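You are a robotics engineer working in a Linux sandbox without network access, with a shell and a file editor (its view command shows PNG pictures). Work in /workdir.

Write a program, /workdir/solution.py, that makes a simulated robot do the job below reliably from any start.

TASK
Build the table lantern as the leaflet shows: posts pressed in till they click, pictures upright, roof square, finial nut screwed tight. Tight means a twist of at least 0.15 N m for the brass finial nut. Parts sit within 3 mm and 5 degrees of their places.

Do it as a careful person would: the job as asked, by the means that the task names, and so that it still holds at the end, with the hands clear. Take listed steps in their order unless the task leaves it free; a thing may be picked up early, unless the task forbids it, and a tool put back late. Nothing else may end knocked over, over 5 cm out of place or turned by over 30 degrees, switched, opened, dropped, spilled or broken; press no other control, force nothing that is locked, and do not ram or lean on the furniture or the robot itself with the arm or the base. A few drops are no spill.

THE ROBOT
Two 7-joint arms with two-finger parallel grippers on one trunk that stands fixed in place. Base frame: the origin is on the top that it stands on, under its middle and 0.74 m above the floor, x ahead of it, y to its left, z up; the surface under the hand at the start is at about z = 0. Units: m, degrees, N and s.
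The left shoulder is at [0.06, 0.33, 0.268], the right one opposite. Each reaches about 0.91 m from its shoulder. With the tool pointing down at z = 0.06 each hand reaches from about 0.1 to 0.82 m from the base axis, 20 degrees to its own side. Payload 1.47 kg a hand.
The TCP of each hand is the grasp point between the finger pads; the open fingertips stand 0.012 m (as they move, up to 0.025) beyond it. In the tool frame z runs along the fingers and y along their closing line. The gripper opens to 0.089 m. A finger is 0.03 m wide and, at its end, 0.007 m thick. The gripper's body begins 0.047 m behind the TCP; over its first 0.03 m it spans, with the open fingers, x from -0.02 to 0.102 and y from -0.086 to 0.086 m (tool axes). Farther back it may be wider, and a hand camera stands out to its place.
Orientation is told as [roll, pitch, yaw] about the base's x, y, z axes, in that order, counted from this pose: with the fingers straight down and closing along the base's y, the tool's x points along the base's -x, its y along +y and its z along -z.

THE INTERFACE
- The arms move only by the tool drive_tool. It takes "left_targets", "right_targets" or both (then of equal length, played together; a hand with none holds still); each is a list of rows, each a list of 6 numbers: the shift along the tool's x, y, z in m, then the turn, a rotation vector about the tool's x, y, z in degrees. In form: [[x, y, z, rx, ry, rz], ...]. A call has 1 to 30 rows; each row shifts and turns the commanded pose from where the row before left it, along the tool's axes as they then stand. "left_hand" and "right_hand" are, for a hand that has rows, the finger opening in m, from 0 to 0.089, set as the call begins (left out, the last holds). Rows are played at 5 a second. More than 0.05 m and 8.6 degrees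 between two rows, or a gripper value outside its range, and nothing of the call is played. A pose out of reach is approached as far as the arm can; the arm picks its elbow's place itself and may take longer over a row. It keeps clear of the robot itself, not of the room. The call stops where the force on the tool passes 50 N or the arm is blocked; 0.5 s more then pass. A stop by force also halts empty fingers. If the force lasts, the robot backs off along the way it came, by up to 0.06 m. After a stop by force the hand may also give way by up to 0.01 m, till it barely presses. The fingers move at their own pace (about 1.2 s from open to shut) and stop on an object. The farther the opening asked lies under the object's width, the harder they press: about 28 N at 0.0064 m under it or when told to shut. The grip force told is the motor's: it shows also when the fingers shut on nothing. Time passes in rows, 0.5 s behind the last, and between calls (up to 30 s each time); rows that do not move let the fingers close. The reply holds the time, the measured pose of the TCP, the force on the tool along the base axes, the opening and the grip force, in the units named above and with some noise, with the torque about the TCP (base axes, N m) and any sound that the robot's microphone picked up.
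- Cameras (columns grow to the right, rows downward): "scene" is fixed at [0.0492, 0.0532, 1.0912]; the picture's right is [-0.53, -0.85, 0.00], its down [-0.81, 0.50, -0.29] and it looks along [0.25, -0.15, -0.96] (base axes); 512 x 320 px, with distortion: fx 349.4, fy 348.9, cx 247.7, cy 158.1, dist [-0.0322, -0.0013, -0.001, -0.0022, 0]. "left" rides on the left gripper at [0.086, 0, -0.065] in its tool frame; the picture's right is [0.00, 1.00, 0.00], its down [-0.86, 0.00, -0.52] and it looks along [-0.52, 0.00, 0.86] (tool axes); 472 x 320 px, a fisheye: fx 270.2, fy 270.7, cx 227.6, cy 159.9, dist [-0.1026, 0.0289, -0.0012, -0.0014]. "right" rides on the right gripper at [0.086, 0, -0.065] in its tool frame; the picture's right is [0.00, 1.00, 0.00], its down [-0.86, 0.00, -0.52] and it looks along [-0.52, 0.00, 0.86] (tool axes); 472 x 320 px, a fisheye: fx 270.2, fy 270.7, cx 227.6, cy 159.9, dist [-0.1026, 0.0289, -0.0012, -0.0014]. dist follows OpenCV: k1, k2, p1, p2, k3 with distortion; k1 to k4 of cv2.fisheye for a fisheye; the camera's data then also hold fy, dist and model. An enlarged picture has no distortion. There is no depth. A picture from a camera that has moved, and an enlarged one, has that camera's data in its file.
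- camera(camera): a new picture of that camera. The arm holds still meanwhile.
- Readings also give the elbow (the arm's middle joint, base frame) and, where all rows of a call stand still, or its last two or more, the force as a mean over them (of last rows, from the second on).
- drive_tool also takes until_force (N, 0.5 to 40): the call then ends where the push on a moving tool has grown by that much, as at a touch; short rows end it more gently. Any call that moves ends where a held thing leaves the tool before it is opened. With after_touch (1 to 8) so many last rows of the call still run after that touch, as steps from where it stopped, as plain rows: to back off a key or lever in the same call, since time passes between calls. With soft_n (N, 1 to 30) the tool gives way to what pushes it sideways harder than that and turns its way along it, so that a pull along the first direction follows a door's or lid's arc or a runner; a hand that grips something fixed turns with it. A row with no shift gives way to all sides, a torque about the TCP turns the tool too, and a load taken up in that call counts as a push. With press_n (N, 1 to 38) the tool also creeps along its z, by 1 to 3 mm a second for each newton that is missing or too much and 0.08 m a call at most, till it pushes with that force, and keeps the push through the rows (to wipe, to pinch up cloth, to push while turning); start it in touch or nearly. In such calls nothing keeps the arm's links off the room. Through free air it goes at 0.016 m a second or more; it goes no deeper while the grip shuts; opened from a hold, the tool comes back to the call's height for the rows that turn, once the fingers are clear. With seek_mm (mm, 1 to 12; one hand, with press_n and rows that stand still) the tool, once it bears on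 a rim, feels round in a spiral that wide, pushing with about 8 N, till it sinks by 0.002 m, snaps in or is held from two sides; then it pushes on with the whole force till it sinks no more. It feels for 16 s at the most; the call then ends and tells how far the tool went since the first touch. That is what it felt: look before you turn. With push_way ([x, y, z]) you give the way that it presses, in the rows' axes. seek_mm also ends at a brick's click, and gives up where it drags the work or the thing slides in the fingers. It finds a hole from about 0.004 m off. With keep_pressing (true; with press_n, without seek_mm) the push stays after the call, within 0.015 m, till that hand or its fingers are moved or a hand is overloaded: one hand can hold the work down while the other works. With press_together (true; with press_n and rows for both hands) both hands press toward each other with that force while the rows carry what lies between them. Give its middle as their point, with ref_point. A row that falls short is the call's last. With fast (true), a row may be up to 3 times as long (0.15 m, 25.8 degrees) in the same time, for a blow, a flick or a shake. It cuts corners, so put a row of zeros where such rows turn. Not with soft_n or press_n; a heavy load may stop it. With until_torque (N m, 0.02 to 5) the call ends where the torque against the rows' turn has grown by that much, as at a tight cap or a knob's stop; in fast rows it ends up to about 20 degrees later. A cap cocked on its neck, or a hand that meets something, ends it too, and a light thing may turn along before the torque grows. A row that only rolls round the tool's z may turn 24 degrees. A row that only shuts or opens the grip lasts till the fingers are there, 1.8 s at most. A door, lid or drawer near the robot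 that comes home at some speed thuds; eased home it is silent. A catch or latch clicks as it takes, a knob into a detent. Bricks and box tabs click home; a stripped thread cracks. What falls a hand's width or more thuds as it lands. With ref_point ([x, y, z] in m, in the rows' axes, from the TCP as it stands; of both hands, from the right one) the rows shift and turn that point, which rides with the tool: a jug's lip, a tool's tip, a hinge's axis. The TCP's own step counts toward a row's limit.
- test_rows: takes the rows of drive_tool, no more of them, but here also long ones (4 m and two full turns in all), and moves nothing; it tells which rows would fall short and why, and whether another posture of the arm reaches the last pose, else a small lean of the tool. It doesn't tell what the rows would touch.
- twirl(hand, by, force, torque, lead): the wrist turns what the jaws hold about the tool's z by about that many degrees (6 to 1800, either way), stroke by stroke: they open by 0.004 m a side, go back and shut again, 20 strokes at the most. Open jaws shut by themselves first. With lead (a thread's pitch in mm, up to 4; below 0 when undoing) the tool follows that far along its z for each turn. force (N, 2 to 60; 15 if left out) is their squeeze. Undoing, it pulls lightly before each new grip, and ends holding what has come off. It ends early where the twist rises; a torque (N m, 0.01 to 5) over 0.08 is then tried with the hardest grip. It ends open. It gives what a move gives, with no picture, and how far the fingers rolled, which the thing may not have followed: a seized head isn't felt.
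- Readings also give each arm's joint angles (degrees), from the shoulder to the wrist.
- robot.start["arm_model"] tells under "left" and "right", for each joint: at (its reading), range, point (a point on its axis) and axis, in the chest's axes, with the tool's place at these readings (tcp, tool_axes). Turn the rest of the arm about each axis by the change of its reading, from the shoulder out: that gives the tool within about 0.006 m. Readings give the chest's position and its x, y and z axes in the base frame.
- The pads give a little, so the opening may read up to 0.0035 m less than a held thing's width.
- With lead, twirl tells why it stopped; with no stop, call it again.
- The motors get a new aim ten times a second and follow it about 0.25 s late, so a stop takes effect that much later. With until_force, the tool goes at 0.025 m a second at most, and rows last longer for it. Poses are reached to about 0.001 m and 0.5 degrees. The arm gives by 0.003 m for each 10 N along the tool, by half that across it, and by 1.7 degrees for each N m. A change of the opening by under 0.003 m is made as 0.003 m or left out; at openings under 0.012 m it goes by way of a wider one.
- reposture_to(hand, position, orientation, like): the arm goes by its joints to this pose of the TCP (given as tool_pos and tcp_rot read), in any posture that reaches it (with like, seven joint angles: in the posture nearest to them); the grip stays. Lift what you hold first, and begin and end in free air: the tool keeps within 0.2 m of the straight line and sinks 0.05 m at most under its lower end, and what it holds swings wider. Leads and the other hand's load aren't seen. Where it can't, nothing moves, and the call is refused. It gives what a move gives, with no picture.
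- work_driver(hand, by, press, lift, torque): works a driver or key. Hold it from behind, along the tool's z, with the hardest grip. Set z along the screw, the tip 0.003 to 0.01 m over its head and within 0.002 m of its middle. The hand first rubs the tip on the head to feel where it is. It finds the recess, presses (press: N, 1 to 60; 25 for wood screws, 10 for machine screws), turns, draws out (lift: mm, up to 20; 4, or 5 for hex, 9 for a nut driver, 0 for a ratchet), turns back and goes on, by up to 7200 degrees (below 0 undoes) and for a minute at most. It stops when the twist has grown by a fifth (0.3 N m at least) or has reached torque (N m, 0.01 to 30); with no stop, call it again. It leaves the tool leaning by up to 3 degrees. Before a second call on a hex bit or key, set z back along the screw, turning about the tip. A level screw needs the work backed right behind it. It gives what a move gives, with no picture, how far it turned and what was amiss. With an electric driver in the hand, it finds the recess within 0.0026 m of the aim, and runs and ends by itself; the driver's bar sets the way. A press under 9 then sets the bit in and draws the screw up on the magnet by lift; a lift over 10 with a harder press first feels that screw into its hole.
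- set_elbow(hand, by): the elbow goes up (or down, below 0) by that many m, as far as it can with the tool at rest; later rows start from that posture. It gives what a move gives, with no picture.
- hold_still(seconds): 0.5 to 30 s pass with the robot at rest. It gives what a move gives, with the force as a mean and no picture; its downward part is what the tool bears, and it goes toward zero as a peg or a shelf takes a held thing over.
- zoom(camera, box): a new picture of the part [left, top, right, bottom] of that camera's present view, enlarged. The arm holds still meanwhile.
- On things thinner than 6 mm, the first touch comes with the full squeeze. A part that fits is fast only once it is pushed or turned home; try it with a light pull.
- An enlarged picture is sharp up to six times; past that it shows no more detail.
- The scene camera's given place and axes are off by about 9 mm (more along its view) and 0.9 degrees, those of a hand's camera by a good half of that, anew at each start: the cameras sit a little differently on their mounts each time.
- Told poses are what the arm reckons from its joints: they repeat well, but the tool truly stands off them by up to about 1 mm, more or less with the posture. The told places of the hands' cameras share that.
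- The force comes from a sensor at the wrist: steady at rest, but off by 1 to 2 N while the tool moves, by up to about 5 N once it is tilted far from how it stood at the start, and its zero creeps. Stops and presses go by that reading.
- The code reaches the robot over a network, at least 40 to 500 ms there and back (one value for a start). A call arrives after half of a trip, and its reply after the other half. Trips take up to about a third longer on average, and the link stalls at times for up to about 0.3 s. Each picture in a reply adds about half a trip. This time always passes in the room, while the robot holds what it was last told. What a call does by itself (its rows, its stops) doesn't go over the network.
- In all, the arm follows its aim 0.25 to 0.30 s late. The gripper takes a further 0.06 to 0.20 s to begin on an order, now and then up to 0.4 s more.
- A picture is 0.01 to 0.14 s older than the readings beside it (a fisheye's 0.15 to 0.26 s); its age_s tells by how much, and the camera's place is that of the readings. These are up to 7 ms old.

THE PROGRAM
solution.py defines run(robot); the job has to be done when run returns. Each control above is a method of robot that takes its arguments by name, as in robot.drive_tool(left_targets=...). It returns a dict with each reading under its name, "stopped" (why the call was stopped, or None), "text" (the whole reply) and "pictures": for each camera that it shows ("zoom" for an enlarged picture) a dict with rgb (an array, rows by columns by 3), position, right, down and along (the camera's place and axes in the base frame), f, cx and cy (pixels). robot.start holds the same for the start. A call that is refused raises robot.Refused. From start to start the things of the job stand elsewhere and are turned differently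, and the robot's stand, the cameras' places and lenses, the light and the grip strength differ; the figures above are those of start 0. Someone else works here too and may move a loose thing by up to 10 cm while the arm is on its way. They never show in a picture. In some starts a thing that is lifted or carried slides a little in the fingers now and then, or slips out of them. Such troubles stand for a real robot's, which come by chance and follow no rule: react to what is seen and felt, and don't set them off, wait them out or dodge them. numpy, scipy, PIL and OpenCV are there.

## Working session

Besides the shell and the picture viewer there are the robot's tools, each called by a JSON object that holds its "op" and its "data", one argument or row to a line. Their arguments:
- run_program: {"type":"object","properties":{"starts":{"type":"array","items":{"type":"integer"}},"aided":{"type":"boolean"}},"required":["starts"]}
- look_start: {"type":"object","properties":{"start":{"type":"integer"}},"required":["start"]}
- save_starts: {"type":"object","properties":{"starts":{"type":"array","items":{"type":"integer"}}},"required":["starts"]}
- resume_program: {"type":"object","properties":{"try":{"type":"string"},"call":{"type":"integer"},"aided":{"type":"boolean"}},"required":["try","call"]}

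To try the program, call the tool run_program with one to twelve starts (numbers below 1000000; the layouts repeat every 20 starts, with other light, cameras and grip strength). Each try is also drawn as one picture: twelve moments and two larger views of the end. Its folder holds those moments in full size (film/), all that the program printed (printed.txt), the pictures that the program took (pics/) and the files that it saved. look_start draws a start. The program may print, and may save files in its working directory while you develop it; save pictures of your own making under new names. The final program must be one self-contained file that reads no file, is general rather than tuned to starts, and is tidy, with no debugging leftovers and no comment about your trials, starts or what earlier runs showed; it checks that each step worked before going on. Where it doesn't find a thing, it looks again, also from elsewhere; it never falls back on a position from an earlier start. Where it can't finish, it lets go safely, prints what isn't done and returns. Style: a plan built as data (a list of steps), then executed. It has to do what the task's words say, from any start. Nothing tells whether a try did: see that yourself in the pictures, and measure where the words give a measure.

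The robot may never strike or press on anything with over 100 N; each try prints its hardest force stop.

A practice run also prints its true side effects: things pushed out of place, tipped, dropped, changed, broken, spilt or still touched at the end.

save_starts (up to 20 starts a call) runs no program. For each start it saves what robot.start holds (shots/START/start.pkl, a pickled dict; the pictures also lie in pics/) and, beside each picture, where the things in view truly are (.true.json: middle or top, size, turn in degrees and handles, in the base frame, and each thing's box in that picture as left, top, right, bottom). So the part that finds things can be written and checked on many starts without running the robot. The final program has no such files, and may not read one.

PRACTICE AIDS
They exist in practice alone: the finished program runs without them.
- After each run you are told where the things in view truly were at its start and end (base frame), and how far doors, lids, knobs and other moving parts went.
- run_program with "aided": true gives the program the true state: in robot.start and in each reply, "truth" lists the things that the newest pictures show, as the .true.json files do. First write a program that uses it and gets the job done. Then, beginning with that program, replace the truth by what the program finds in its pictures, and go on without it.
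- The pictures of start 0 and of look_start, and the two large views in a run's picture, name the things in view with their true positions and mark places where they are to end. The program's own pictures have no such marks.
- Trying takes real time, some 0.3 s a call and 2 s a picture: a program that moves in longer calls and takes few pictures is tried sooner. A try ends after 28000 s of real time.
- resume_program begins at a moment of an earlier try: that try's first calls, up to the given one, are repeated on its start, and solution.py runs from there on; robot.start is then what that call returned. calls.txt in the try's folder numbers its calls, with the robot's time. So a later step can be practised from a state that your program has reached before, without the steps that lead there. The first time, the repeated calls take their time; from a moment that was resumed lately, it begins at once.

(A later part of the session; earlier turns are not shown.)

View /workdir/v/a.png

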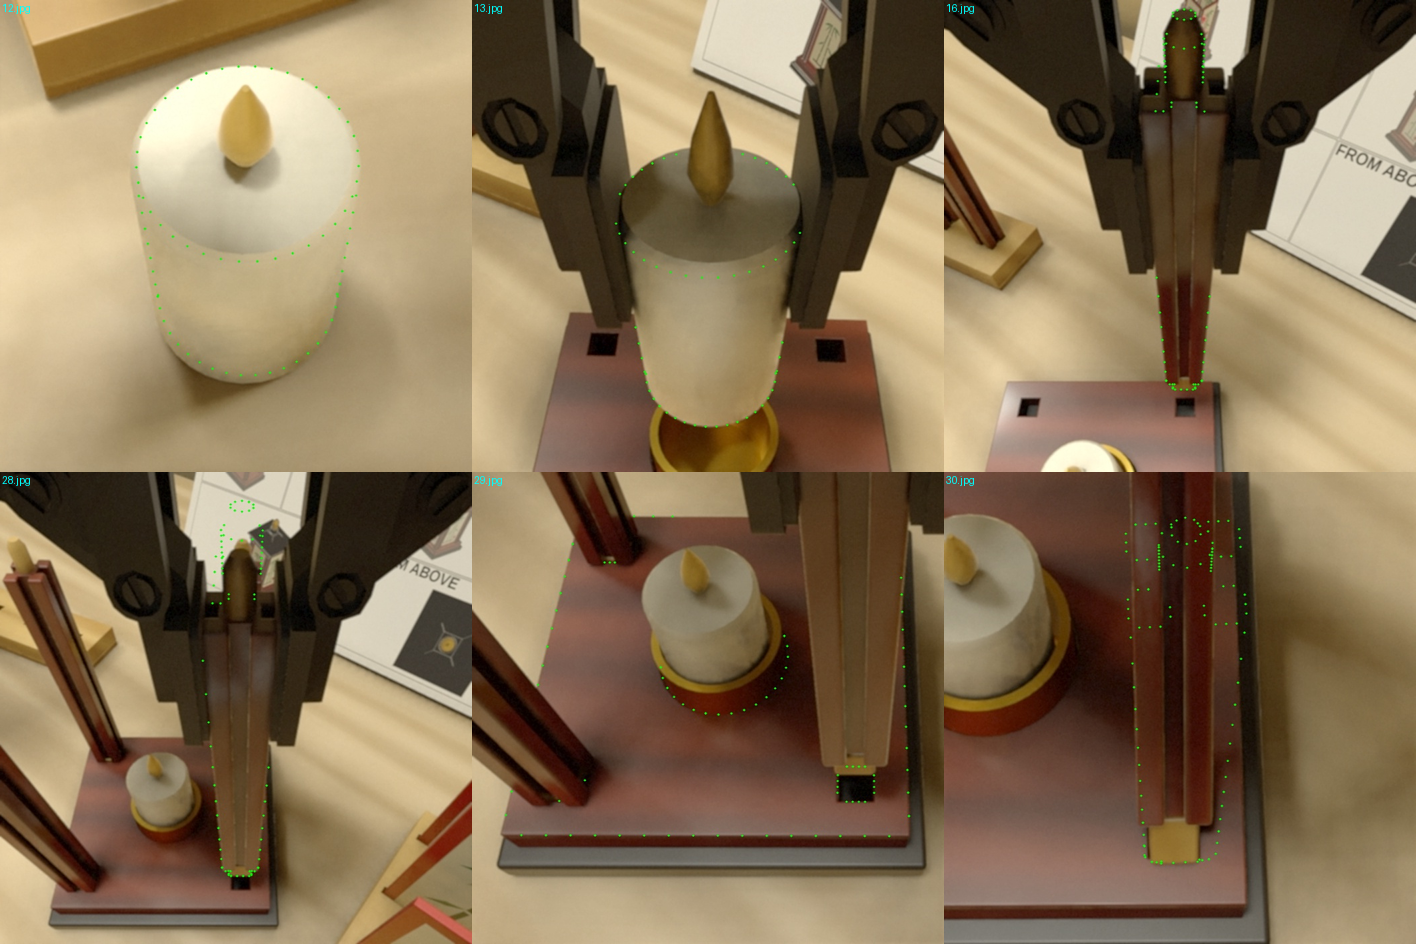

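```bash
cd /workdir && ls . dev dev/src runs && cat dev/build.py && cat dev/src/a_geom.py
```

```text
.:
dev
pics
runs
shots
solution.py
start0
v

dev:
base.py
build.py
cal0l.npy
cal0r.npy
m1.py
mech1.py
mont.py
src
state0.pkl
t1.py
t2.py
t3.py
t4.py
t5.py
vis0.py

dev/src:
a_geom.py
b_vision.py
d_hand.py
z_dev.py

runs:
002_start1
003_start0
004_start0
005_start0
006_start0
007_start0
008_start0
import sys,glob
parts=sorted(glob.glob('/workdir/dev/src/[a-y]_*.py'))
src=''.join(open(p).read() for p in parts)
extra=[a for a in sys.argv[1:] if a.endswith('.py')]
for e in extra: src+='\n'+open(e).read()
if 'final' not in sys.argv: src+=open('/workdir/dev/src/z_dev.py').read()
compile(src,'solution.py','exec')
open('/workdir/solution.py','w').write(src)
print('built',len(src.split('\n')),'lines')
"""Builds the table lantern of the leaflet: socket, candle, posts, panels, top frame, roof, nut.

Parts are found in the hand cameras by colour and measured by fitting their edges. Each camera is
first calibrated on the lantern's base. Lengths are in metres, angles in radians unless named.
"""
import itertools
from collections import namedtuple

import cv2
import numpy as np
from scipy.spatial import ConvexHull
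from scipy.spatial.transform import Rotation

DEG = np.pi / 180
QUARTER = np.pi / 2
MM = 0.001


class Trouble(Exception):
    """A step went wrong in a way that a fresh attempt may mend."""


# ---------------------------------------------------------------- poses (4 x 4 matrices)

def pose_of(position=(0, 0, 0), turn=(0, 0, 0)):
    pose = np.eye(4)
    pose[:3, :3] = Rotation.from_rotvec(np.array(turn, float)).as_matrix()
    pose[:3, 3] = position
    return pose


def flat(x=0.0, y=0.0, z=0.0, yaw=0.0):
    return pose_of((x, y, z), (0, 0, yaw))


def inverse(pose):
    return np.linalg.inv(pose)


def carry(pose, points):
    return np.asarray(points, float) @ pose[:3, :3].T + pose[:3, 3]


def shifted(pose, shift):
    return pose_of(shift) @ pose


def raised(pose, height):
    return shifted(pose, (0, 0, height))


def turn_of(pose):
    return Rotation.from_matrix(pose[:3, :3]).as_rotvec()


def yaw_of(pose):
    return np.arctan2(pose[1, 0] - pose[0, 1], pose[0, 0] + pose[1, 1])


def lean_of(pose):
    return np.arccos(np.clip(pose[2, 2], -1, 1))


def wrap(angle, period=2 * np.pi):
    return (angle + period / 2) % period - period / 2


def apart(a, b):
    """Distance between two poses, seen from above."""
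    return np.hypot(*(a[:2, 3] - b[:2, 3]))


DOWN = np.diag([-1.0, 1, -1, 1])        # the tool with its fingers down, closing along y
CORNERS = [(1, 1), (-1, 1), (-1, -1), (1, -1)]


# ---------------------------------------------------------------- shapes of the parts

def line(a, b, count, trim=0.1):
    """Samples of a straight edge: rows of point and direction."""
    a, b = np.array(a, float), np.array(b, float)
    steps = np.linspace(trim, 1 - trim, count)[:, None]
    return np.hstack([a + (b - a) * steps, np.tile((b - a) / np.linalg.norm(b - a), (count, 1))])


def outline(half_x, half_y, z, count, at=(0, 0), trim=0.1):
    ends = [(at[0] + i * half_x, at[1] + j * half_y, z) for i, j in CORNERS]
    return np.vstack([line(ends[k - 1], ends[k], count, trim) for k in range(4)])


def ring(radius, z, count, at=(0, 0)):
    a = np.arange(count) * 2 * np.pi / count
    return np.column_stack([at[0] + radius * np.cos(a), at[1] + radius * np.sin(a), np.full(count, z),
                            -np.sin(a), np.cos(a), np.zeros(count)])


def block(half_x, half_y, low, high, at=(0, 0)):
    return np.array([(at[0] + i * half_x, at[1] + j * half_y, z) for i, j in CORNERS for z in (low, high)])


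def drum(*levels, at=(0, 0)):
    """Corner points of a round body, from pairs of radius and height."""
    return np.vstack([ring(radius, z, 20, at)[:, :3] for radius, z in levels])


class Shape:
    """A rigid thing, given in mm: its sharp edges, its upright round walls and its convex solids."""

    def __init__(self, edges, solids, walls=()):
        self.edges = np.vstack(edges) * [MM, MM, MM, 1, 1, 1] if edges else np.zeros((0, 6))
        self.walls = [np.array(wall) * MM for wall in walls]
        self.solids = [solid * MM for solid in solids]
        self.faces = [np.unique(ConvexHull(solid).equations.round(7), axis=0) for solid in self.solids]
        self.points = np.vstack(self.solids)
        self.top = self.points[:, 2].max()
        self.radius = np.hypot(*self.points[:, :2].T).max()

    def samples(self, eye):
        """The edges, with the outlines of the round walls as they show from the eye."""
        rows = [self.edges]
        for radius, low, high in self.walls:
            spread = np.arccos(min(1.0, radius / (np.hypot(*eye[:2]) + 1e-9)))
            if np.hypot(*eye[:2]) > 0.15 * abs(eye[2] - high) + radius:
                for a in np.arctan2(eye[1], eye[0]) + np.array([-spread, spread]):
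                    x, y = radius * np.cos(a), radius * np.sin(a)
                    rows.append(line((x, y, low), (x, y, high), 8))
        return np.vstack(rows)

    def hides(self, points, eye):
        """Which of the points lie behind this shape, seen from the eye; all in its own frame."""
        hidden = np.zeros(len(points), bool)
        for faces in self.faces:
            start = points @ faces[:, :3].T + faces[:, 3] + 0.25 * MM
            slope = (eye - points) @ faces[:, :3].T
            cross = -start / np.where(np.abs(slope) < 1e-12, 1e-12, slope)
            enters = np.where(slope < 0, cross, 0).max(axis=1)
            leaves = np.where(slope >= 0, cross, 1).min(axis=1)
            hidden |= np.maximum(enters, 0) < np.minimum(leaves, 1)
        return hidden


class Group:
    """Several shapes fixed to one another, used like one."""

    def __init__(self, items):
        self.items = list(items)
        self.points = np.vstack([carry(pose, shape.points) for shape, pose in self.items])
        self.top = self.points[:, 2].max()
        self.radius = np.hypot(*self.points[:, :2].T).max()

    def samples(self, eye):
        rows = [(shape.samples(carry(inverse(pose), eye)), pose) for shape, pose in self.items]
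        return np.vstack([np.hstack([carry(pose, e[:, :3]), e[:, 3:] @ pose[:3, :3].T]) for e, pose in rows])

    def hides(self, points, eye):
        return np.any([shape.hides(carry(inverse(pose), points), carry(inverse(pose), eye))
                       for shape, pose in self.items], axis=0)


def post_edges():
    edges = [ring(2.2, 167, 10), ring(4, 163, 12), outline(6, 6, 0, 4)]
    for i, j in CORNERS:
        edges.append(outline(3.2, 3.2, 153.7, 3, at=(5.8 * i, 5.8 * j), trim=0.25))
        edges.append(line((8.8 * i, 8.8 * j, 14), (8.8 * i, 8.8 * j, 154), 14, 0.03))
        edges.append(line((6 * i, 6 * j, 0), (6 * i, 6 * j, 14), 3))
        edges.append(line((3 * i, 9 * j, 14), (9 * i, 9 * j, 14), 2, 0.3))
        edges.append(line((9 * i, 3 * j, 14), (9 * i, 9 * j, 14), 2, 0.3))
    return edges


HOLES = [(50 * i, 50 * j) for i, j in CORNERS]
BASE = Shape([outline(68, 68, 30, 16, trim=0.05), ring(24, 30, 32)]
             + [outline(6.3, 6.3, 30, 4, hole, 0.25) for hole in HOLES],
             [block(68, 68, 12, 30), block(75, 75, 0, 12)])
SOCKET = Shape([ring(23, 34, 40), ring(20, 34, 40), ring(23, 0, 40)],
               [drum((23, 0), (23, 34))], walls=[(23, 0, 34)])
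CANDLE = Shape([ring(18.2, 56, 40), ring(18.5, 0.5, 40)],
               [drum((18.5, 0), (18.5, 56)), drum((3, 56), (5, 66), (1, 80))], walls=[(18.5, 0, 56)])
POST = Shape(post_edges(),
             [block(6, 6, 0, 14), block(5, 5, 14, 154), drum((4, 154), (4, 163), (2.2, 167))]
             + [block(3.2, 3.2, 14, 154, (5.8 * i, 5.8 * j)) for i, j in CORNERS], walls=[(4, 154, 163)])
PANEL = Shape([line((-44.5, 2 * j, z), (44.5, 2 * j, z), 16, 0.03) for j in (-1, 1) for z in (0, 139)]
              + [line((44.5 * i, -2, z), (44.5 * i, 2, z), 4, 0.25) for i in (-1, 1) for z in (0, 139)]
              + [line((44.5 * i, 2 * j, 0), (44.5 * i, 2 * j, 139), 14, 0.03) for i, j in CORNERS],
              [block(44.5, 2, 0, 139)])
FRAME = Shape([outline(64, 64, 12, 16, trim=0.05), outline(64, 64, 0, 8)]
              + [outline(14, 36, 12, 8, (26 * i, 0)) for i in (-1, 1)]
              + [ring(4.8, 12, 12, hole) for hole in HOLES],
              [block(12, 64, 0, 12, (x, 0)) for x in (-52, 0, 52)]
              + [block(64, 14, 0, 12, (0, y)) for y in (-50, 50)] + [drum((3, 12), (3, 72))], walls=[(3, 12, 71)])
ROOF = Shape([outline(75, 75, 3, 20, trim=0.03), ring(4, 44, 16), ring(15, 44, 16)],
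             [np.vstack([block(75, 75, 0, 3), block(18, 18, 20, 21)]), drum((15, 20), (15, 44))])
NUT = Shape([ring(12.8, 0, 36), ring(12.8, 17, 36), ring(2, 30, 8)],
            [drum((12.8, 0), (12.8, 17), (9, 24), (2, 30))], walls=[(12.8, 0, 17)])
POST_HOLDER = Shape([outline(100, 30, 22, 16)], [block(100, 30, 0, 22)])
PANEL_HOLDER = Shape([outline(50, 95, 30, 16)], [block(50, 95, 0, 30)])


def fingertip(opening):
    """How far the fingertips stand beyond the TCP."""
    return 0.0255 - 0.0135 * ((opening - 0.012) / 0.077) ** 2


def finger_shape(opening):
    """The fingers in the tool's frame, a little swollen, for telling what they hide."""
    gap, tip = opening / 2 / MM, fingertip(opening) / MM
    solids = []
    for side in (-1, 1):
        solids.append(block(17, 5, tip - 44, tip + 2, (0, side * (gap + 4))))
        solids.append(block(14, 9, tip - 50, tip - 2, (0, side * (gap + 9))))
        solids.append(block(19, 45, -60, tip - 38, (0, side * (gap + 41))))
    return Shape([], solids)
```

```bash
cd /workdir && cat dev/src/b_vision.py dev/src/d_hand.py dev/src/z_dev.py
```

```text
# ---------------------------------------------------------------- pictures and edge fitting

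Item = namedtuple("Item", "shape pose")
Fit = namedtuple("Fit", "pose score count")

SLIDE = (0, 1, 5)                       # freedoms of a pose: shifts along x, y, z, then turns about them
SPOT = (0, 1)


class View:
    """A picture with its camera, whose `told` pose is corrected by `mount`."""

    def __init__(self, picture, told, mount, in_front=()):
        self.told = told
        self.focal = np.array([picture["f"], picture.get("fy", picture["f"])])
        self.centre = np.array([picture["cx"], picture["cy"]])
        self.fisheye = picture["dist"] if picture.get("model") == "fisheye" else None
        self.rgb = np.asarray(picture["rgb"])
        self.size = np.array(self.rgb.shape[1::-1])
        self.tone = 16 * np.sqrt(self.rgb.astype(np.float32) + 8)
        self.smooth = cv2.GaussianBlur(self.tone, (0, 0), 1.0)
        self.in_front = list(in_front)
        self.set_mount(mount)

    def set_mount(self, mount):
        self.pose = self.told @ pose_of(mount[:3], mount[3:])
        self.eye = self.pose[:3, 3]

    def project(self, points):
        local = (points - self.eye) @ self.pose[:3, :3]
        if self.fisheye is None:
            scale = 1 / np.maximum(local[..., 2], 1e-6)
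        else:
            radius = np.hypot(local[..., 0], local[..., 1]) + 1e-12
            angle = np.minimum(np.arctan2(radius, local[..., 2]), 1.4)
            scale = angle * np.polyval([*self.fisheye[::-1], 1], angle ** 2) / radius
        return local[..., :2] * scale[..., None] * self.focal + self.centre

    def pixel_size(self, point):
        return np.linalg.norm(point - self.eye) / self.focal[0]

    def shows(self, points, items=()):
        """Which of the points are in the picture and behind none of the items."""
        pixels = self.project(points)
        seen = np.all((pixels > 4) & (pixels < self.size - 5), axis=1)
        for shape, pose in [*items, *self.in_front]:
            back = inverse(pose)
            seen[seen] = ~shape.hides(carry(back, points[seen]), carry(back, self.eye))
        return seen

    def visible_edges(self, item, others):
        """The item's edge samples that show, in its own frame."""
        edges = item.shape.samples(carry(inverse(item.pose), self.eye))
        return edges[self.shows(carry(item.pose, edges[:, :3]), [item, *others])]

    def project_edges(self, edges, pose):
        """Pixels of the edge samples, and the edges' normals in the picture."""
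        pixels = self.project(carry(pose, edges[:, :3]))
        along = self.project(carry(pose, edges[:, :3] + 0.1 * MM * edges[:, 3:])) - pixels
        along /= np.linalg.norm(along, axis=1, keepdims=True) + 1e-12
        return pixels, along[:, ::-1] * [-1, 1]

    def edge_offsets(self, pixels, normals, spread):
        """How far along each normal the likeliest edge lies, and how strong it is."""
        steps = np.arange(-2 * spread - 2, 2 * spread + 2.1, 0.5)
        across = pixels[:, None] + normals[:, None] * steps[None, :, None]
        profile = sum(sample(self.smooth, across + k * (normals[:, ::-1] * [1, -1])[:, None]) for k in (-2, 0, 2))
        slope = np.linalg.norm(profile[:, 2:] - profile[:, :-2], axis=2) / 3
        before, here, after, steps = slope[:, :-2], slope[:, 1:-1], slope[:, 2:], steps[2:-2]
        merit = ((here >= before) & (here > after)) * here ** 0.7 * np.exp(-0.5 * (steps / spread) ** 2)
        best = np.arange(len(pixels)), merit.argmax(axis=1)
        bend = np.minimum(before[best] - 2 * here[best] + after[best], -1e-6)
        offset = steps[best[1]] + np.clip(0.25 * (before[best] - after[best]) / bend, -0.5, 0.5)
        return offset, here[best] * (merit[best] > 0)

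    def edge_maps(self, blur):
        """Edge strength across each of eight directions."""
        image = cv2.GaussianBlur(self.tone, (0, 0), max(1.0, blur / 2))
        dx, dy = (cv2.Sobel(image, cv2.CV_32F, *order) / 8 for order in ((1, 0), (0, 1)))
        maps = []
        for a in np.arange(8) * np.pi / 8:
            across = np.linalg.norm(dx * np.cos(a) + dy * np.sin(a), axis=2)
            along = np.linalg.norm(dy * np.cos(a) - dx * np.sin(a), axis=2)
            strength = np.maximum(across - 0.5 * along, 0)
            maps.append(cv2.GaussianBlur(strength / (strength + 5), (0, 0), max(0.5, blur / 2)))
        return np.array(maps)


def sample(image, pixels):
    pixels = pixels.astype(np.float32)
    return cv2.remap(image, pixels[..., 0], pixels[..., 1], cv2.INTER_LINEAR, borderMode=cv2.BORDER_REPLICATE)


def nudged(pose, change, pivot):
    """The pose shifted and turned in its own axes, about its point `pivot`."""
    return pose @ pose_of(np.add(pivot, change[:3]), change[3:]) @ pose_of(np.negative(pivot))


def grid_search(views, item, others, spans, pivot):
    """The pose, within the span of each freedom, at which the item's edges meet most edges."""
    reach = np.linalg.norm(item.shape.points - pivot, axis=1).max()
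    levers = [1, 1, 1, reach, reach, item.shape.radius]
    travel = np.array([spans[k] * levers[k] for k in spans])
    step = max(0.5 * MM, (np.prod(2 * travel) / 3000) ** (1 / len(spans)))
    axes = [np.linspace(-spans[k], spans[k], 2 * int(np.ceil(t / step)) + 1) for k, t in zip(spans, travel)]
    changes = np.zeros((np.prod([len(axis) for axis in axes]), 6))
    changes[:, list(spans)] = list(itertools.product(*axes))
    turns = Rotation.from_rotvec(changes[:, 3:]).as_matrix()
    total = np.zeros(len(changes))
    for view in views:
        edges = view.visible_edges(item, others)
        if len(edges) == 0:
            continue
        normals = view.project_edges(edges, item.pose)[1]
        way = np.round(np.arctan2(normals[:, 1], normals[:, 0]) * 8 / np.pi).astype(int) % 8
        maps = view.edge_maps(0.7 * step / view.pixel_size(carry(item.pose, pivot)))
        points = (edges[:, :3] - pivot) @ turns.transpose(0, 2, 1) + (pivot + changes[:, None, :3])
        pixels = np.clip(view.project(carry(item.pose, points)).round(), 0, view.size - 1).astype(int)
        total += maps[way, pixels[..., 1], pixels[..., 0]].sum(axis=1)
    return nudged(item.pose, changes[total.argmax()], pivot), step


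def edge_weights(offsets, strengths, spread):
    return np.clip(strengths / 8 - 0.2, 0, 1) / (1 + (2 * offsets / spread) ** 2) ** 2


def fit(views, item, spans, others=(), pivot=(0, 0, 0), search=True):
    """Fits an item to the pictures. `spans` tells, for each freedom that it has, how far it may be off.

    The score is the share of its visible edges that the pictures bear out.
    """
    pivot, free = np.array(pivot, float), list(spans)
    pose, step = grid_search(views, item, others, spans, pivot) if search else (item.pose, 1.0 * MM)
    prior = np.diag([1 / spans[k] ** 2 for k in free])
    moved = np.zeros(len(free))
    for turn, slack in enumerate(np.geomspace(step, 0.3 * MM, 7)):
        if turn % 3 == 0:
            shown = [(view, view.visible_edges(Item(item.shape, pose), others)) for view in views]
            shown = [(view, edges) for view, edges in shown if len(edges)]
        normal, pull, borne = prior.copy(), -prior @ moved, []
        for view, edges in shown:
            spread = max(1.5, slack / view.pixel_size(carry(pose, pivot)))
            pixels, normals = view.project_edges(edges, pose)
            offsets, strengths = view.edge_offsets(pixels, normals, spread)
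            slopes = np.column_stack([
                ((view.project(carry(nudged(pose, np.eye(6)[k] * 1e-5, pivot), edges[:, :3])) - pixels)
                 * normals).sum(axis=1) / 1e-5 for k in free])
            weighted = slopes.T * edge_weights(offsets, strengths, spread)
            normal, pull = normal + weighted @ slopes, pull + weighted @ offsets
            borne += list((np.abs(offsets) < spread) & (strengths > 2.5))
        change = np.zeros(6)
        change[free] = np.linalg.solve(normal, pull)
        moved += change[free]
        pose = nudged(pose, change, pivot)
    return Fit(pose, float(np.mean(borne)) if borne else 0.0, len(borne))


def calibrate(views, base_poses):
    """The camera's mount and the base's pose that agree best with all the views of the base.

    `base_poses` holds the pose fitted to each view alone. Returns the mount, the pose and the misfit.
    """
    matches = []
    for view, pose in zip(views, base_poses):
        edges = view.visible_edges(Item(BASE, pose), ())
        pixels, normals = view.project_edges(edges, pose)
        offsets, strengths = view.edge_offsets(pixels, normals, 1.5)
        matches.append((edges[:, :3], pixels + normals * offsets[:, None], normals,
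                        edge_weights(offsets, strengths, 2.0)))
    first = base_poses[0]
    start = np.array([0, 0, 0, 0, 0, 0, *first[:2, 3], yaw_of(first)])

    def misses(x):
        rows = []
        for view, pose, (points, pixels, normals, _) in zip(views, base_poses, matches):
            view.set_mount(x[:6])
            yaw = yaw_of(pose) + wrap(x[8] - yaw_of(pose), QUARTER)
            rows.append(((view.project(carry(flat(x[6], x[7], 0, yaw), points)) - pixels) * normals).sum(axis=1))
        return np.concatenate(rows)

    weights = np.concatenate([match[3] for match in matches])
    prior = np.diag(1 / np.array([4 * MM] * 3 + [0.4 * DEG] * 3 + [1, 1, 1]) ** 2)
    x = start.copy()
    for _ in range(5):
        miss = misses(x)
        slopes = np.column_stack([(misses(x + 1e-6 * unit) - miss) / 1e-6 for unit in np.eye(9)])
        x -= np.linalg.solve(slopes.T * weights @ slopes + prior, slopes.T * weights @ miss + prior @ (x - start))
    misfit = np.sqrt(weights @ misses(x) ** 2 / weights.sum())
    return x[:6], flat(x[6], x[7], 0, x[8]), misfit


# ---------------------------------------------------------------- a hand

STILL = [0.0] * 6
OPEN = 0.089


class Hand:
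    """One arm with its gripper and its camera."""

    def __init__(self, robot, name):
        self.robot, self.name = robot, name
        self.side = 1 if name == "left" else -1
        self.shoulder = np.array([0.06, 0.33 * self.side])
        self.mount = np.zeros(6)
        self.read(robot.start)
        self.aim, self.trust = self.pose, 1
        picture = robot.start["pictures"][name]
        axes = Rotation.from_matrix(np.column_stack([picture["right"], picture["down"], picture["along"]]))
        self.lens = View(picture, pose_of(picture["position"], axes.as_rotvec()), self.mount)
        self.camera = inverse(self.pose) @ self.lens.told
        self.load = None                # what it holds, as an Item in the tool's frame

    def read(self, reply):
        turn = Rotation.from_euler("xyz", reply[self.name + "_tcp_rot"], degrees=True).as_rotvec()
        self.pose = pose_of(reply[self.name + "_tool_pos"], turn) @ DOWN
        self.opening = reply[self.name + "_opening"]
        self.force = np.array(reply[self.name + "_force"])
        self.torque = np.array(reply[self.name + "_torque"])
        self.stopped, self.text = reply["stopped"], reply["text"]

    def held(self):
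        return Item(self.load.shape, self.pose @ self.load.pose)

    def polar(self, tool):
        """A tool pose as radius, bearing and height from the shoulder, the wrist's twist, and the lean."""
        x, y = tool[:2, 3] - self.shoulder
        bearing, yaw = np.arctan2(y, x), yaw_of(tool @ DOWN)
        twist = (self.side * (yaw - bearing) + 20 * DEG) % (2 * np.pi) - 20 * DEG
        return np.array([np.hypot(x, y), bearing, tool[2, 3], twist, *turn_of(flat(yaw=-yaw) @ tool @ DOWN)])

    def from_polar(self, polar):
        radius, bearing, z, twist = polar[:4]
        x, y = self.shoulder + radius * np.array([np.cos(bearing), np.sin(bearing)])
        return flat(x, y, z, bearing + self.side * twist) @ pose_of(turn=polar[4:]) @ DOWN

    def arc(self, start, goal, step=0.04):
        """Poses from start to goal that swing round the shoulder and keep the wrist within its range."""
        a, b = self.polar(start), self.polar(goal)
        d = b - a
        length = np.linalg.norm([d[0], d[1] * max(a[0], b[0]), d[2]])
        turning = np.hypot(d[1] + self.side * d[3], np.linalg.norm(d[4:]))
        count = int(np.ceil(max(length / step, turning / (7.5 * DEG), 1)))
        return [self.from_polar(a + d * k / count) for k in range(1, count + 1)]

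    @staticmethod
    def straight(start, goal, step=0.02):
        shift, turn = goal[:3, 3] - start[:3, 3], turn_of(inverse(start) @ goal)
        count = int(np.ceil(max(np.linalg.norm(shift) / step, np.linalg.norm(turn) / (5 * DEG), 1)))
        return [shifted(start, shift * k / count) @ pose_of(turn=turn * k / count) for k in range(1, count + 1)]

    def rows_along(self, path):
        steps = [inverse(a) @ b for a, b in zip([self.aim] + path, path)]
        return [[*map(float, step[:3, 3]), *map(float, turn_of(step) / DEG)] for step in steps]

    def follow(self, path, opening=None, **options):
        """Drives the tool through the poses. Tells whether it got to the last one."""
        if opening is not None:
            options[self.name + "_hand"] = float(np.clip(opening, 0, OPEN))
        for first in range(0, len(path), 30):
            part = path[first:first + 30]
            self.read(self.robot.drive_tool(**{self.name + "_targets": self.rows_along(part)}, **options))
            miss = inverse(part[-1]) @ self.pose
            arrived = np.linalg.norm(miss[:3, 3]) < 4 * MM and np.linalg.norm(turn_of(miss)) < 2 * DEG
            if self.stopped or not arrived or "press_n" in options or "soft_n" in options:
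                self.aim, self.trust = self.pose, 1
                return False
            self.aim = part[-1]
            if np.linalg.norm(self.force) < 3 and self.trust < 6:
                self.trust += 1         # after a stop the commanded pose is known only roughly
                self.aim = self.aim @ pose_of(miss[:3, 3] / self.trust, turn_of(miss) / self.trust)
        return True

    def move(self, goal, step=0.02, rest=0, **options):
        return self.follow(self.straight(self.aim, goal, step) + [goal] * rest, **options)

    def grip(self, opening):
        self.follow([self.aim] * 2, opening)

    def rest(self, seconds=0.5):
        self.read(self.robot.hold_still(seconds=seconds))

    def view_from(self, tool):
        """The camera's model for a tool pose, good for projecting only."""
        self.lens.told = tool @ self.camera
        self.lens.set_mount(self.mount)
        return self.lens

    def look(self, points=None, margin=0.01):
        """A picture, enlarged to the given points if there are any."""
        if points is None:
            picture = self.robot.camera(camera=self.name)["pictures"][self.name]
        else:
            lens = self.view_from(self.pose)
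            pixels = np.clip(lens.project(points), 0, lens.size)
            half = max(30, np.ptp(pixels, axis=0).max() / 2 + margin / lens.pixel_size(points.mean(axis=0)))
            half = np.minimum(half, lens.size / 2)
            middle = np.clip((pixels.min(axis=0) + pixels.max(axis=0)) / 2, half, lens.size - half)
            box = [int(v) for v in (*(middle - half), *(middle + half))]
            picture = self.robot.zoom(camera=self.name, box=box)["pictures"]["zoom"]
        return View(picture, self.pose @ self.camera, self.mount, [Item(finger_shape(self.opening), self.pose)])




# ================================================================ DEV ONLY
import pickle as _pk, os as _os, time as _time
_fit, _n = fit, [0]
def overlay(view, item, others=(), col=(0, 255, 0), im=None):
    if im is None: im = cv2.resize((255 * (view.rgb / 255.) ** 0.7).astype('uint8'), None, fx=1.5, fy=1.5, interpolation=cv2.INTER_CUBIC)
    e = view.visible_edges(item, others)
    for u in view.project(carry(item.pose, e[:, :3])):
        cv2.circle(im, tuple(int(round((c * 1.5 + .25) * 16)) for c in u), 18, col, -1, cv2.LINE_AA, 4)
    return im
def shape_name(s): return next((k for k, v in globals().items() if v is s), 'group')
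def show(p): return f"[{p[0,3]*1e3:.1f} {p[1,3]*1e3:.1f} {p[2,3]*1e3:.1f} | {np.round(turn_of(flat(yaw=-yaw_of(p))@p)[:2]/DEG,2)} yaw {yaw_of(p)/DEG:.2f}]"
SAVE_FITS = True
def fit(views, item, spans, others=(), pivot=(0, 0, 0), search=True):
    r = _fit(views, item, spans, others, pivot, search)
    if SAVE_FITS and getattr(views[0], 'tag', None) is not None:
        _n[0] += 1
        d = inverse(item.pose) @ r.pose; piv = np.array(pivot, float)
        print(f"    fit{_n[0]} {shape_name(item.shape)} pic{views[0].tag} {show(r.pose)} d={np.round((carry(d,piv)-piv)*1e3,1)} {np.round(turn_of(d)/DEG,1)} score {r.score:.2f} n {r.count}")
        _os.makedirs('fits', exist_ok=True)
        cv2.imwrite(f'fits/{_n[0]}.jpg', overlay(views[0], Item(item.shape, r.pose), others)[..., ::-1])
    return r
_look = Hand.look
def _look2(self, *a, **k):
    v = _look(self, *a, **k); v.tag = self.robot.n; return v
Hand.look = _look2
class Spy:
    def __init__(s, robot):
        s._r = robot; s.start = robot.start; s.Refused = robot.Refused; s.n = 0; s.truth = {}
        s.f = open('log.pkl', 'wb'); _pk.dump(('start', {}, robot.start), s.f)
    def __getattr__(s, name):
        def call(**k):
            try: r = getattr(s._r, name)(**k)
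            except s.Refused as e:
                _pk.dump((name, k, ('refused', str(e))), s.f); s.f.flush(); print('   REFUSED', name, e); raise
            s.n += 1; _pk.dump((name, k, r), s.f); s.f.flush()
            if 'truth' in r: s.last_truth = r['truth']
            if name not in ('zoom', 'camera', 'test_rows'):
                h = k.get('hand') or ('left' if 'left_targets' in k else 'right' if 'right_targets' in k else getattr(s, 'h', 'left')); s.h = h
                opts = {a: b for a, b in k.items() if not a.endswith('targets')}
                extra = [l for l in r['text'].split('\n') if not l.startswith(('left_', 'right_', 'chest', 'clock', 'left joints', 'right joints'))]
                print(f"  #{s.n} {r['clock']:.0f}s {name[:5]} {h[0]} {len(k.get(h+'_targets',[]))} {opts or ''} p={np.round(np.array(r[h+'_tool_pos'])*1e3,1).tolist()} r={r[h+'_tcp_rot']} F={r[h+'_force']} T={r[h+'_torque']} o={r[h+'_opening']*1e3:.1f} g={r[h+'_gripper_force']} {r['stopped'] or ''} {' / '.join(extra)}")
            return r
        return call
_run = run
def run(robot):
    t = _time.process_time()
    try: _run(Spy(robot))
    finally:
        print('cpu', round(_time.process_time() - t)); print('.' * 10)
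```

```bash
cd /workdir && cat dev/mech1.py dev/m1.py dev/mont.py
```

```text
NAMES={'lantern base':BASE,'brass candle socket':SOCKET,'battery candle':CANDLE,'lantern post':POST,'painted panel':PANEL,'lantern top frame':FRAME,'lantern roof':ROOF,'brass finial nut':NUT}
import json,pickle,os
def truth_items(start=0):
    out=[]
    for t in json.load(open(f'/workdir/shots/{start}/pics/000_scene.true.json'))['things']:
        if t['name'] in NAMES: out.append(Item(NAMES[t['name']],flat(*t['centre'][:2],t['foot_top_z'][0],t['yaw']*DEG)))
    return out
HIGH=0.33
def travel(h,goal,opening=None,high=HIGH,rest=2):
    a=h.aim; up=raised(a,max(0,high-a[2,3])); over=raised(goal,max(0,high-goal[2,3]))
    if apart(a,goal)<0.03: path=h.arc(a,goal)
    else: path=h.straight(a,up,0.03)+h.arc(up,over)+h.straight(over,goal,0.03)
    return h.follow(path+[goal]*rest,opening)
def eye_on(h,P,dist,yaw,pitch=0,off=8):
    R=flat(yaw=yaw)@pose_of(turn=(0,pitch*DEG,0))@DOWN
    cam=R@h.camera; d=cam[:3,:3]@[0,-np.sin(off*DEG),np.cos(off*DEG)]
    return shifted(R,np.array(P)-d*dist-cam[:3,3])
def calib(h,base):
    P=carry(base,[0,0,0.03]); b=np.arctan2(*(P[:2]-h.shoulder)[::-1]); views=[];poses=[]
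    for tw,d,pitch in [(50,0.40,0),(110,0.3,0),(170,0.29,20),(230,0.29,0)]:
        travel(h,eye_on(h,P,d,b+h.side*tw*DEG,pitch,10),OPEN,0.23)
        v=h.look(carry(base,BASE.points),0.015); r=fit([v],Item(BASE,base),{0:0.012,1:0.012,2:0.01,5:3*DEG},pivot=(0,0,0.03)); views.append(v); poses.append(r.pose)
    h.mount,h.base,mis=calibrate(views,poses); print('CAL',h.name,np.round(h.mount[:3]*1e3,2),np.round(h.mount[3:]/DEG,2),show(h.base),mis)
def tool_yaw(h,P,yaw0,period,twist=100):
    b=np.arctan2(*(P[:2]-h.shoulder)[::-1]); want=b+h.side*twist*DEG
    return want+wrap(yaw0-want,period)
def pick(h,item,gz,pre,width,yaw,others=(),spans=None,pivot=None,gyaw=None):
    spans=spans or {0:0.006,1:0.006}; pivot=pivot or (0,0,item.shape.top)
    G=inverse(item.pose)@flat(*carry(item.pose,[0,0,gz]),yaw)@DOWN
    top=carry(item.pose,[0,0,item.shape.top])[2]
    hover=item.pose@G; hover[2,3]=top+0.07
    travel(h,hover,pre)
    v=h.look(carry(item.pose,item.shape.points),0.012); r=fit([v],item,spans,others,pivot)
    pose=r.pose; tool=flat(*carry(pose,[0,0,gz]),yaw+wrap(yaw_of(pose)-yaw_of(item.pose)))@DOWN
    a=tool.copy(); a[2,3]=top+0.03
    h.move(a); h.move(tool,until_force=6); h.grip(0)
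    rel=inverse(h.pose)@pose
    x=(rel@[0,0,gz,1])[0]; z=(rel@[0,0,gz,1])[2]
    h.load=Item(item.shape,pose_of((x,0,z))@inverse(G)@inverse(pose_of((0,0,0)))); print('   load',np.round(rel@[0,0,gz,1]*1e3,1),'open',h.opening)
def check_load(h,spans,pivot,others=()):
    it=h.held(); v=h.look(carry(it.pose,it.shape.points),0.008); r=fit([v],it,spans,others,pivot); return inverse(h.pose)@r.pose
def see_base(h,built,search=True):
    v=h.look(carry(h.base,BASE.points),0.005)
    oth=[Item(s,h.base@p) for s,p in built]+([h.held()] if h.load else [])
    r=fit([v],Item(BASE,h.base),{0:0.003,1:0.003,5:1*DEG},oth,(0,0,0.03)); h.base=r.pose
def aim_for(h,seat,period):
    seat=h.base@seat
    cur=yaw_of(h.held().pose)-yaw_of(h.pose@DOWN)
    y=tool_yaw(h,seat[:3,3],yaw_of(seat)-cur,period)
    return inverse(h.base)@flat(*seat[:3,3],y+cur)
def save_state(name,hands,**k): pickle.dump(dict(hands={h.name:(h.mount,h.base) for h in hands},**k),open(name,'wb'))
def run(robot):
    L,R=Hand(robot,'left'),Hand(robot,'right'); T=truth_items()
    get=lambda s:[i for i in T if i.shape is s]
    base=get(BASE)[0].pose
    travel(L,flat(0.28,0.42,0.36,0.9)@DOWN); calib(R,base); travel(R,flat(0.28,-0.5,0.36,-1.6)@DOWN); calib(L,base)
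    save_state('/workdir/dev/state0.pkl',[L,R])
    h=L; built=[]
    for shape,gz,pre,seatz,rim in [(SOCKET,0.043,0.07,0.012,0.03),(CANDLE,0.060,0.06,0.016,0.048)]:
        it=get(shape)[0]
        pick(h,it,gz,pre,0,(-10 if shape is SOCKET else 170)*DEG,get(POST))
        seat=aim_for(h,flat(0,0,seatz),1e-3)
        travel(h,raised(h.base@seat@inverse(h.load.pose),rim-seatz+0.04))
        check_load(h,{0:0.003,1:0.003,2:0.003},(0,0,0.03)); see_base(h,built)
        goal=h.base@seat@inverse(h.load.pose)
        h.move(raised(goal,rim-seatz+0.004)); h.move(raised(goal,-0.008),0.004,until_force=5); h.rest()
        print('SEATED',show(inverse(h.base)@h.held().pose))
        built.append(Item(shape,flat(0,0,h.held().pose[2,3]))); h.grip(pre); h.load=None; h.move(raised(h.aim,0.08))
    posts=get(POST)
    for k in range(4):
        it=posts.pop(0)
        pick(h,it,0.134,0.04,0,tool_yaw(h,it.pose[:3,3],yaw_of(it.pose),np.pi),posts,{0:0.006,1:0.006,5:4*DEG},(0,0,0.154))
        h.move(raised(h.aim,0.03),0.006)
        seat=aim_for(h,flat(0.05*CORNERS[k][0],0.05*CORNERS[k][1],0.016),QUARTER)
        travel(h,raised(h.base@seat@inverse(h.load.pose),0.06),high=0.345)
        check_load(h,{0:0.003,1:0.003,2:0.002,3:1*DEG,4:1*DEG},(0,0,0.134)); see_base(h,built)
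        goal=h.base@seat@inverse(h.load.pose)
        h.move(raised(goal,0.018),rest=1); print('  above',show(inverse(h.base@seat)@h.held().pose))
        h.move(raised(goal,-0.003),0.003,until_force=5); print('  touch',show(inverse(h.base@seat)@h.held().pose))
        h.follow([h.aim]*10,press_n=30,seek_mm=3); print('  pressed',show(inverse(h.base@seat)@h.held().pose))
        h.rest(); h.grip(0.035); h.load=None; h.move(raised(h.aim,0.1),rest=2)
        v=h.look(carry(h.base@seat,POST.points)); fit([v],Item(POST,h.base@seat),{0:0.004,1:0.004,2:0.003,5:3*DEG},pivot=(0,0,0.154))
        built.append(Item(POST,seat))
    travel(L,flat(0.28,0.42,0.36,0.9)@DOWN)
import sys
from PIL import Image, ImageDraw
def mont(files,out='/workdir/v/a.png',cols=3,rot=0,size=472,gain=1.0):
    import numpy as np
    rows=(len(files)+cols-1)//cols
    W=Image.new('RGB',(size*cols,size*rows))
    for i,f in enumerate(files):
        im=Image.open(f).convert('RGB') if isinstance(f,str) else Image.fromarray(f)
        if rot: im=im.rotate(rot)
        if gain!=1: im=Image.fromarray((255*(np.asarray(im)/255.)**(1/gain)).astype('uint8'))
        s=size/max(im.size)
        if s!=1: im=im.resize((int(im.size[0]*s),int(im.size[1]*s)),Image.LANCZOS)
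        if isinstance(f,str): ImageDraw.Draw(im).text((2,2),f.split('/')[-1],fill=(0,255,255))
        W.paste(im,(size*(i%cols),size*(i//cols)))
    W.save(out)
if __name__=='__main__':
    import argparse
    a=argparse.ArgumentParser(); a.add_argument('d'); a.add_argument('n',nargs='+'); a.add_argument('-o',default='a'); a.add_argument('-c',type=int,default=3); a.add_argument('-r',type=int,default=0); a.add_argument('-s',type=int,default=472); a.add_argument('-g',type=float,default=1)
    a=a.parse_args()
    mont([f'{a.d}/{n}'+('' if "." in n else '.png') for n in a.n],f'/workdir/v/{a.o}.png',a.c,a.r,a.s,a.g)
```

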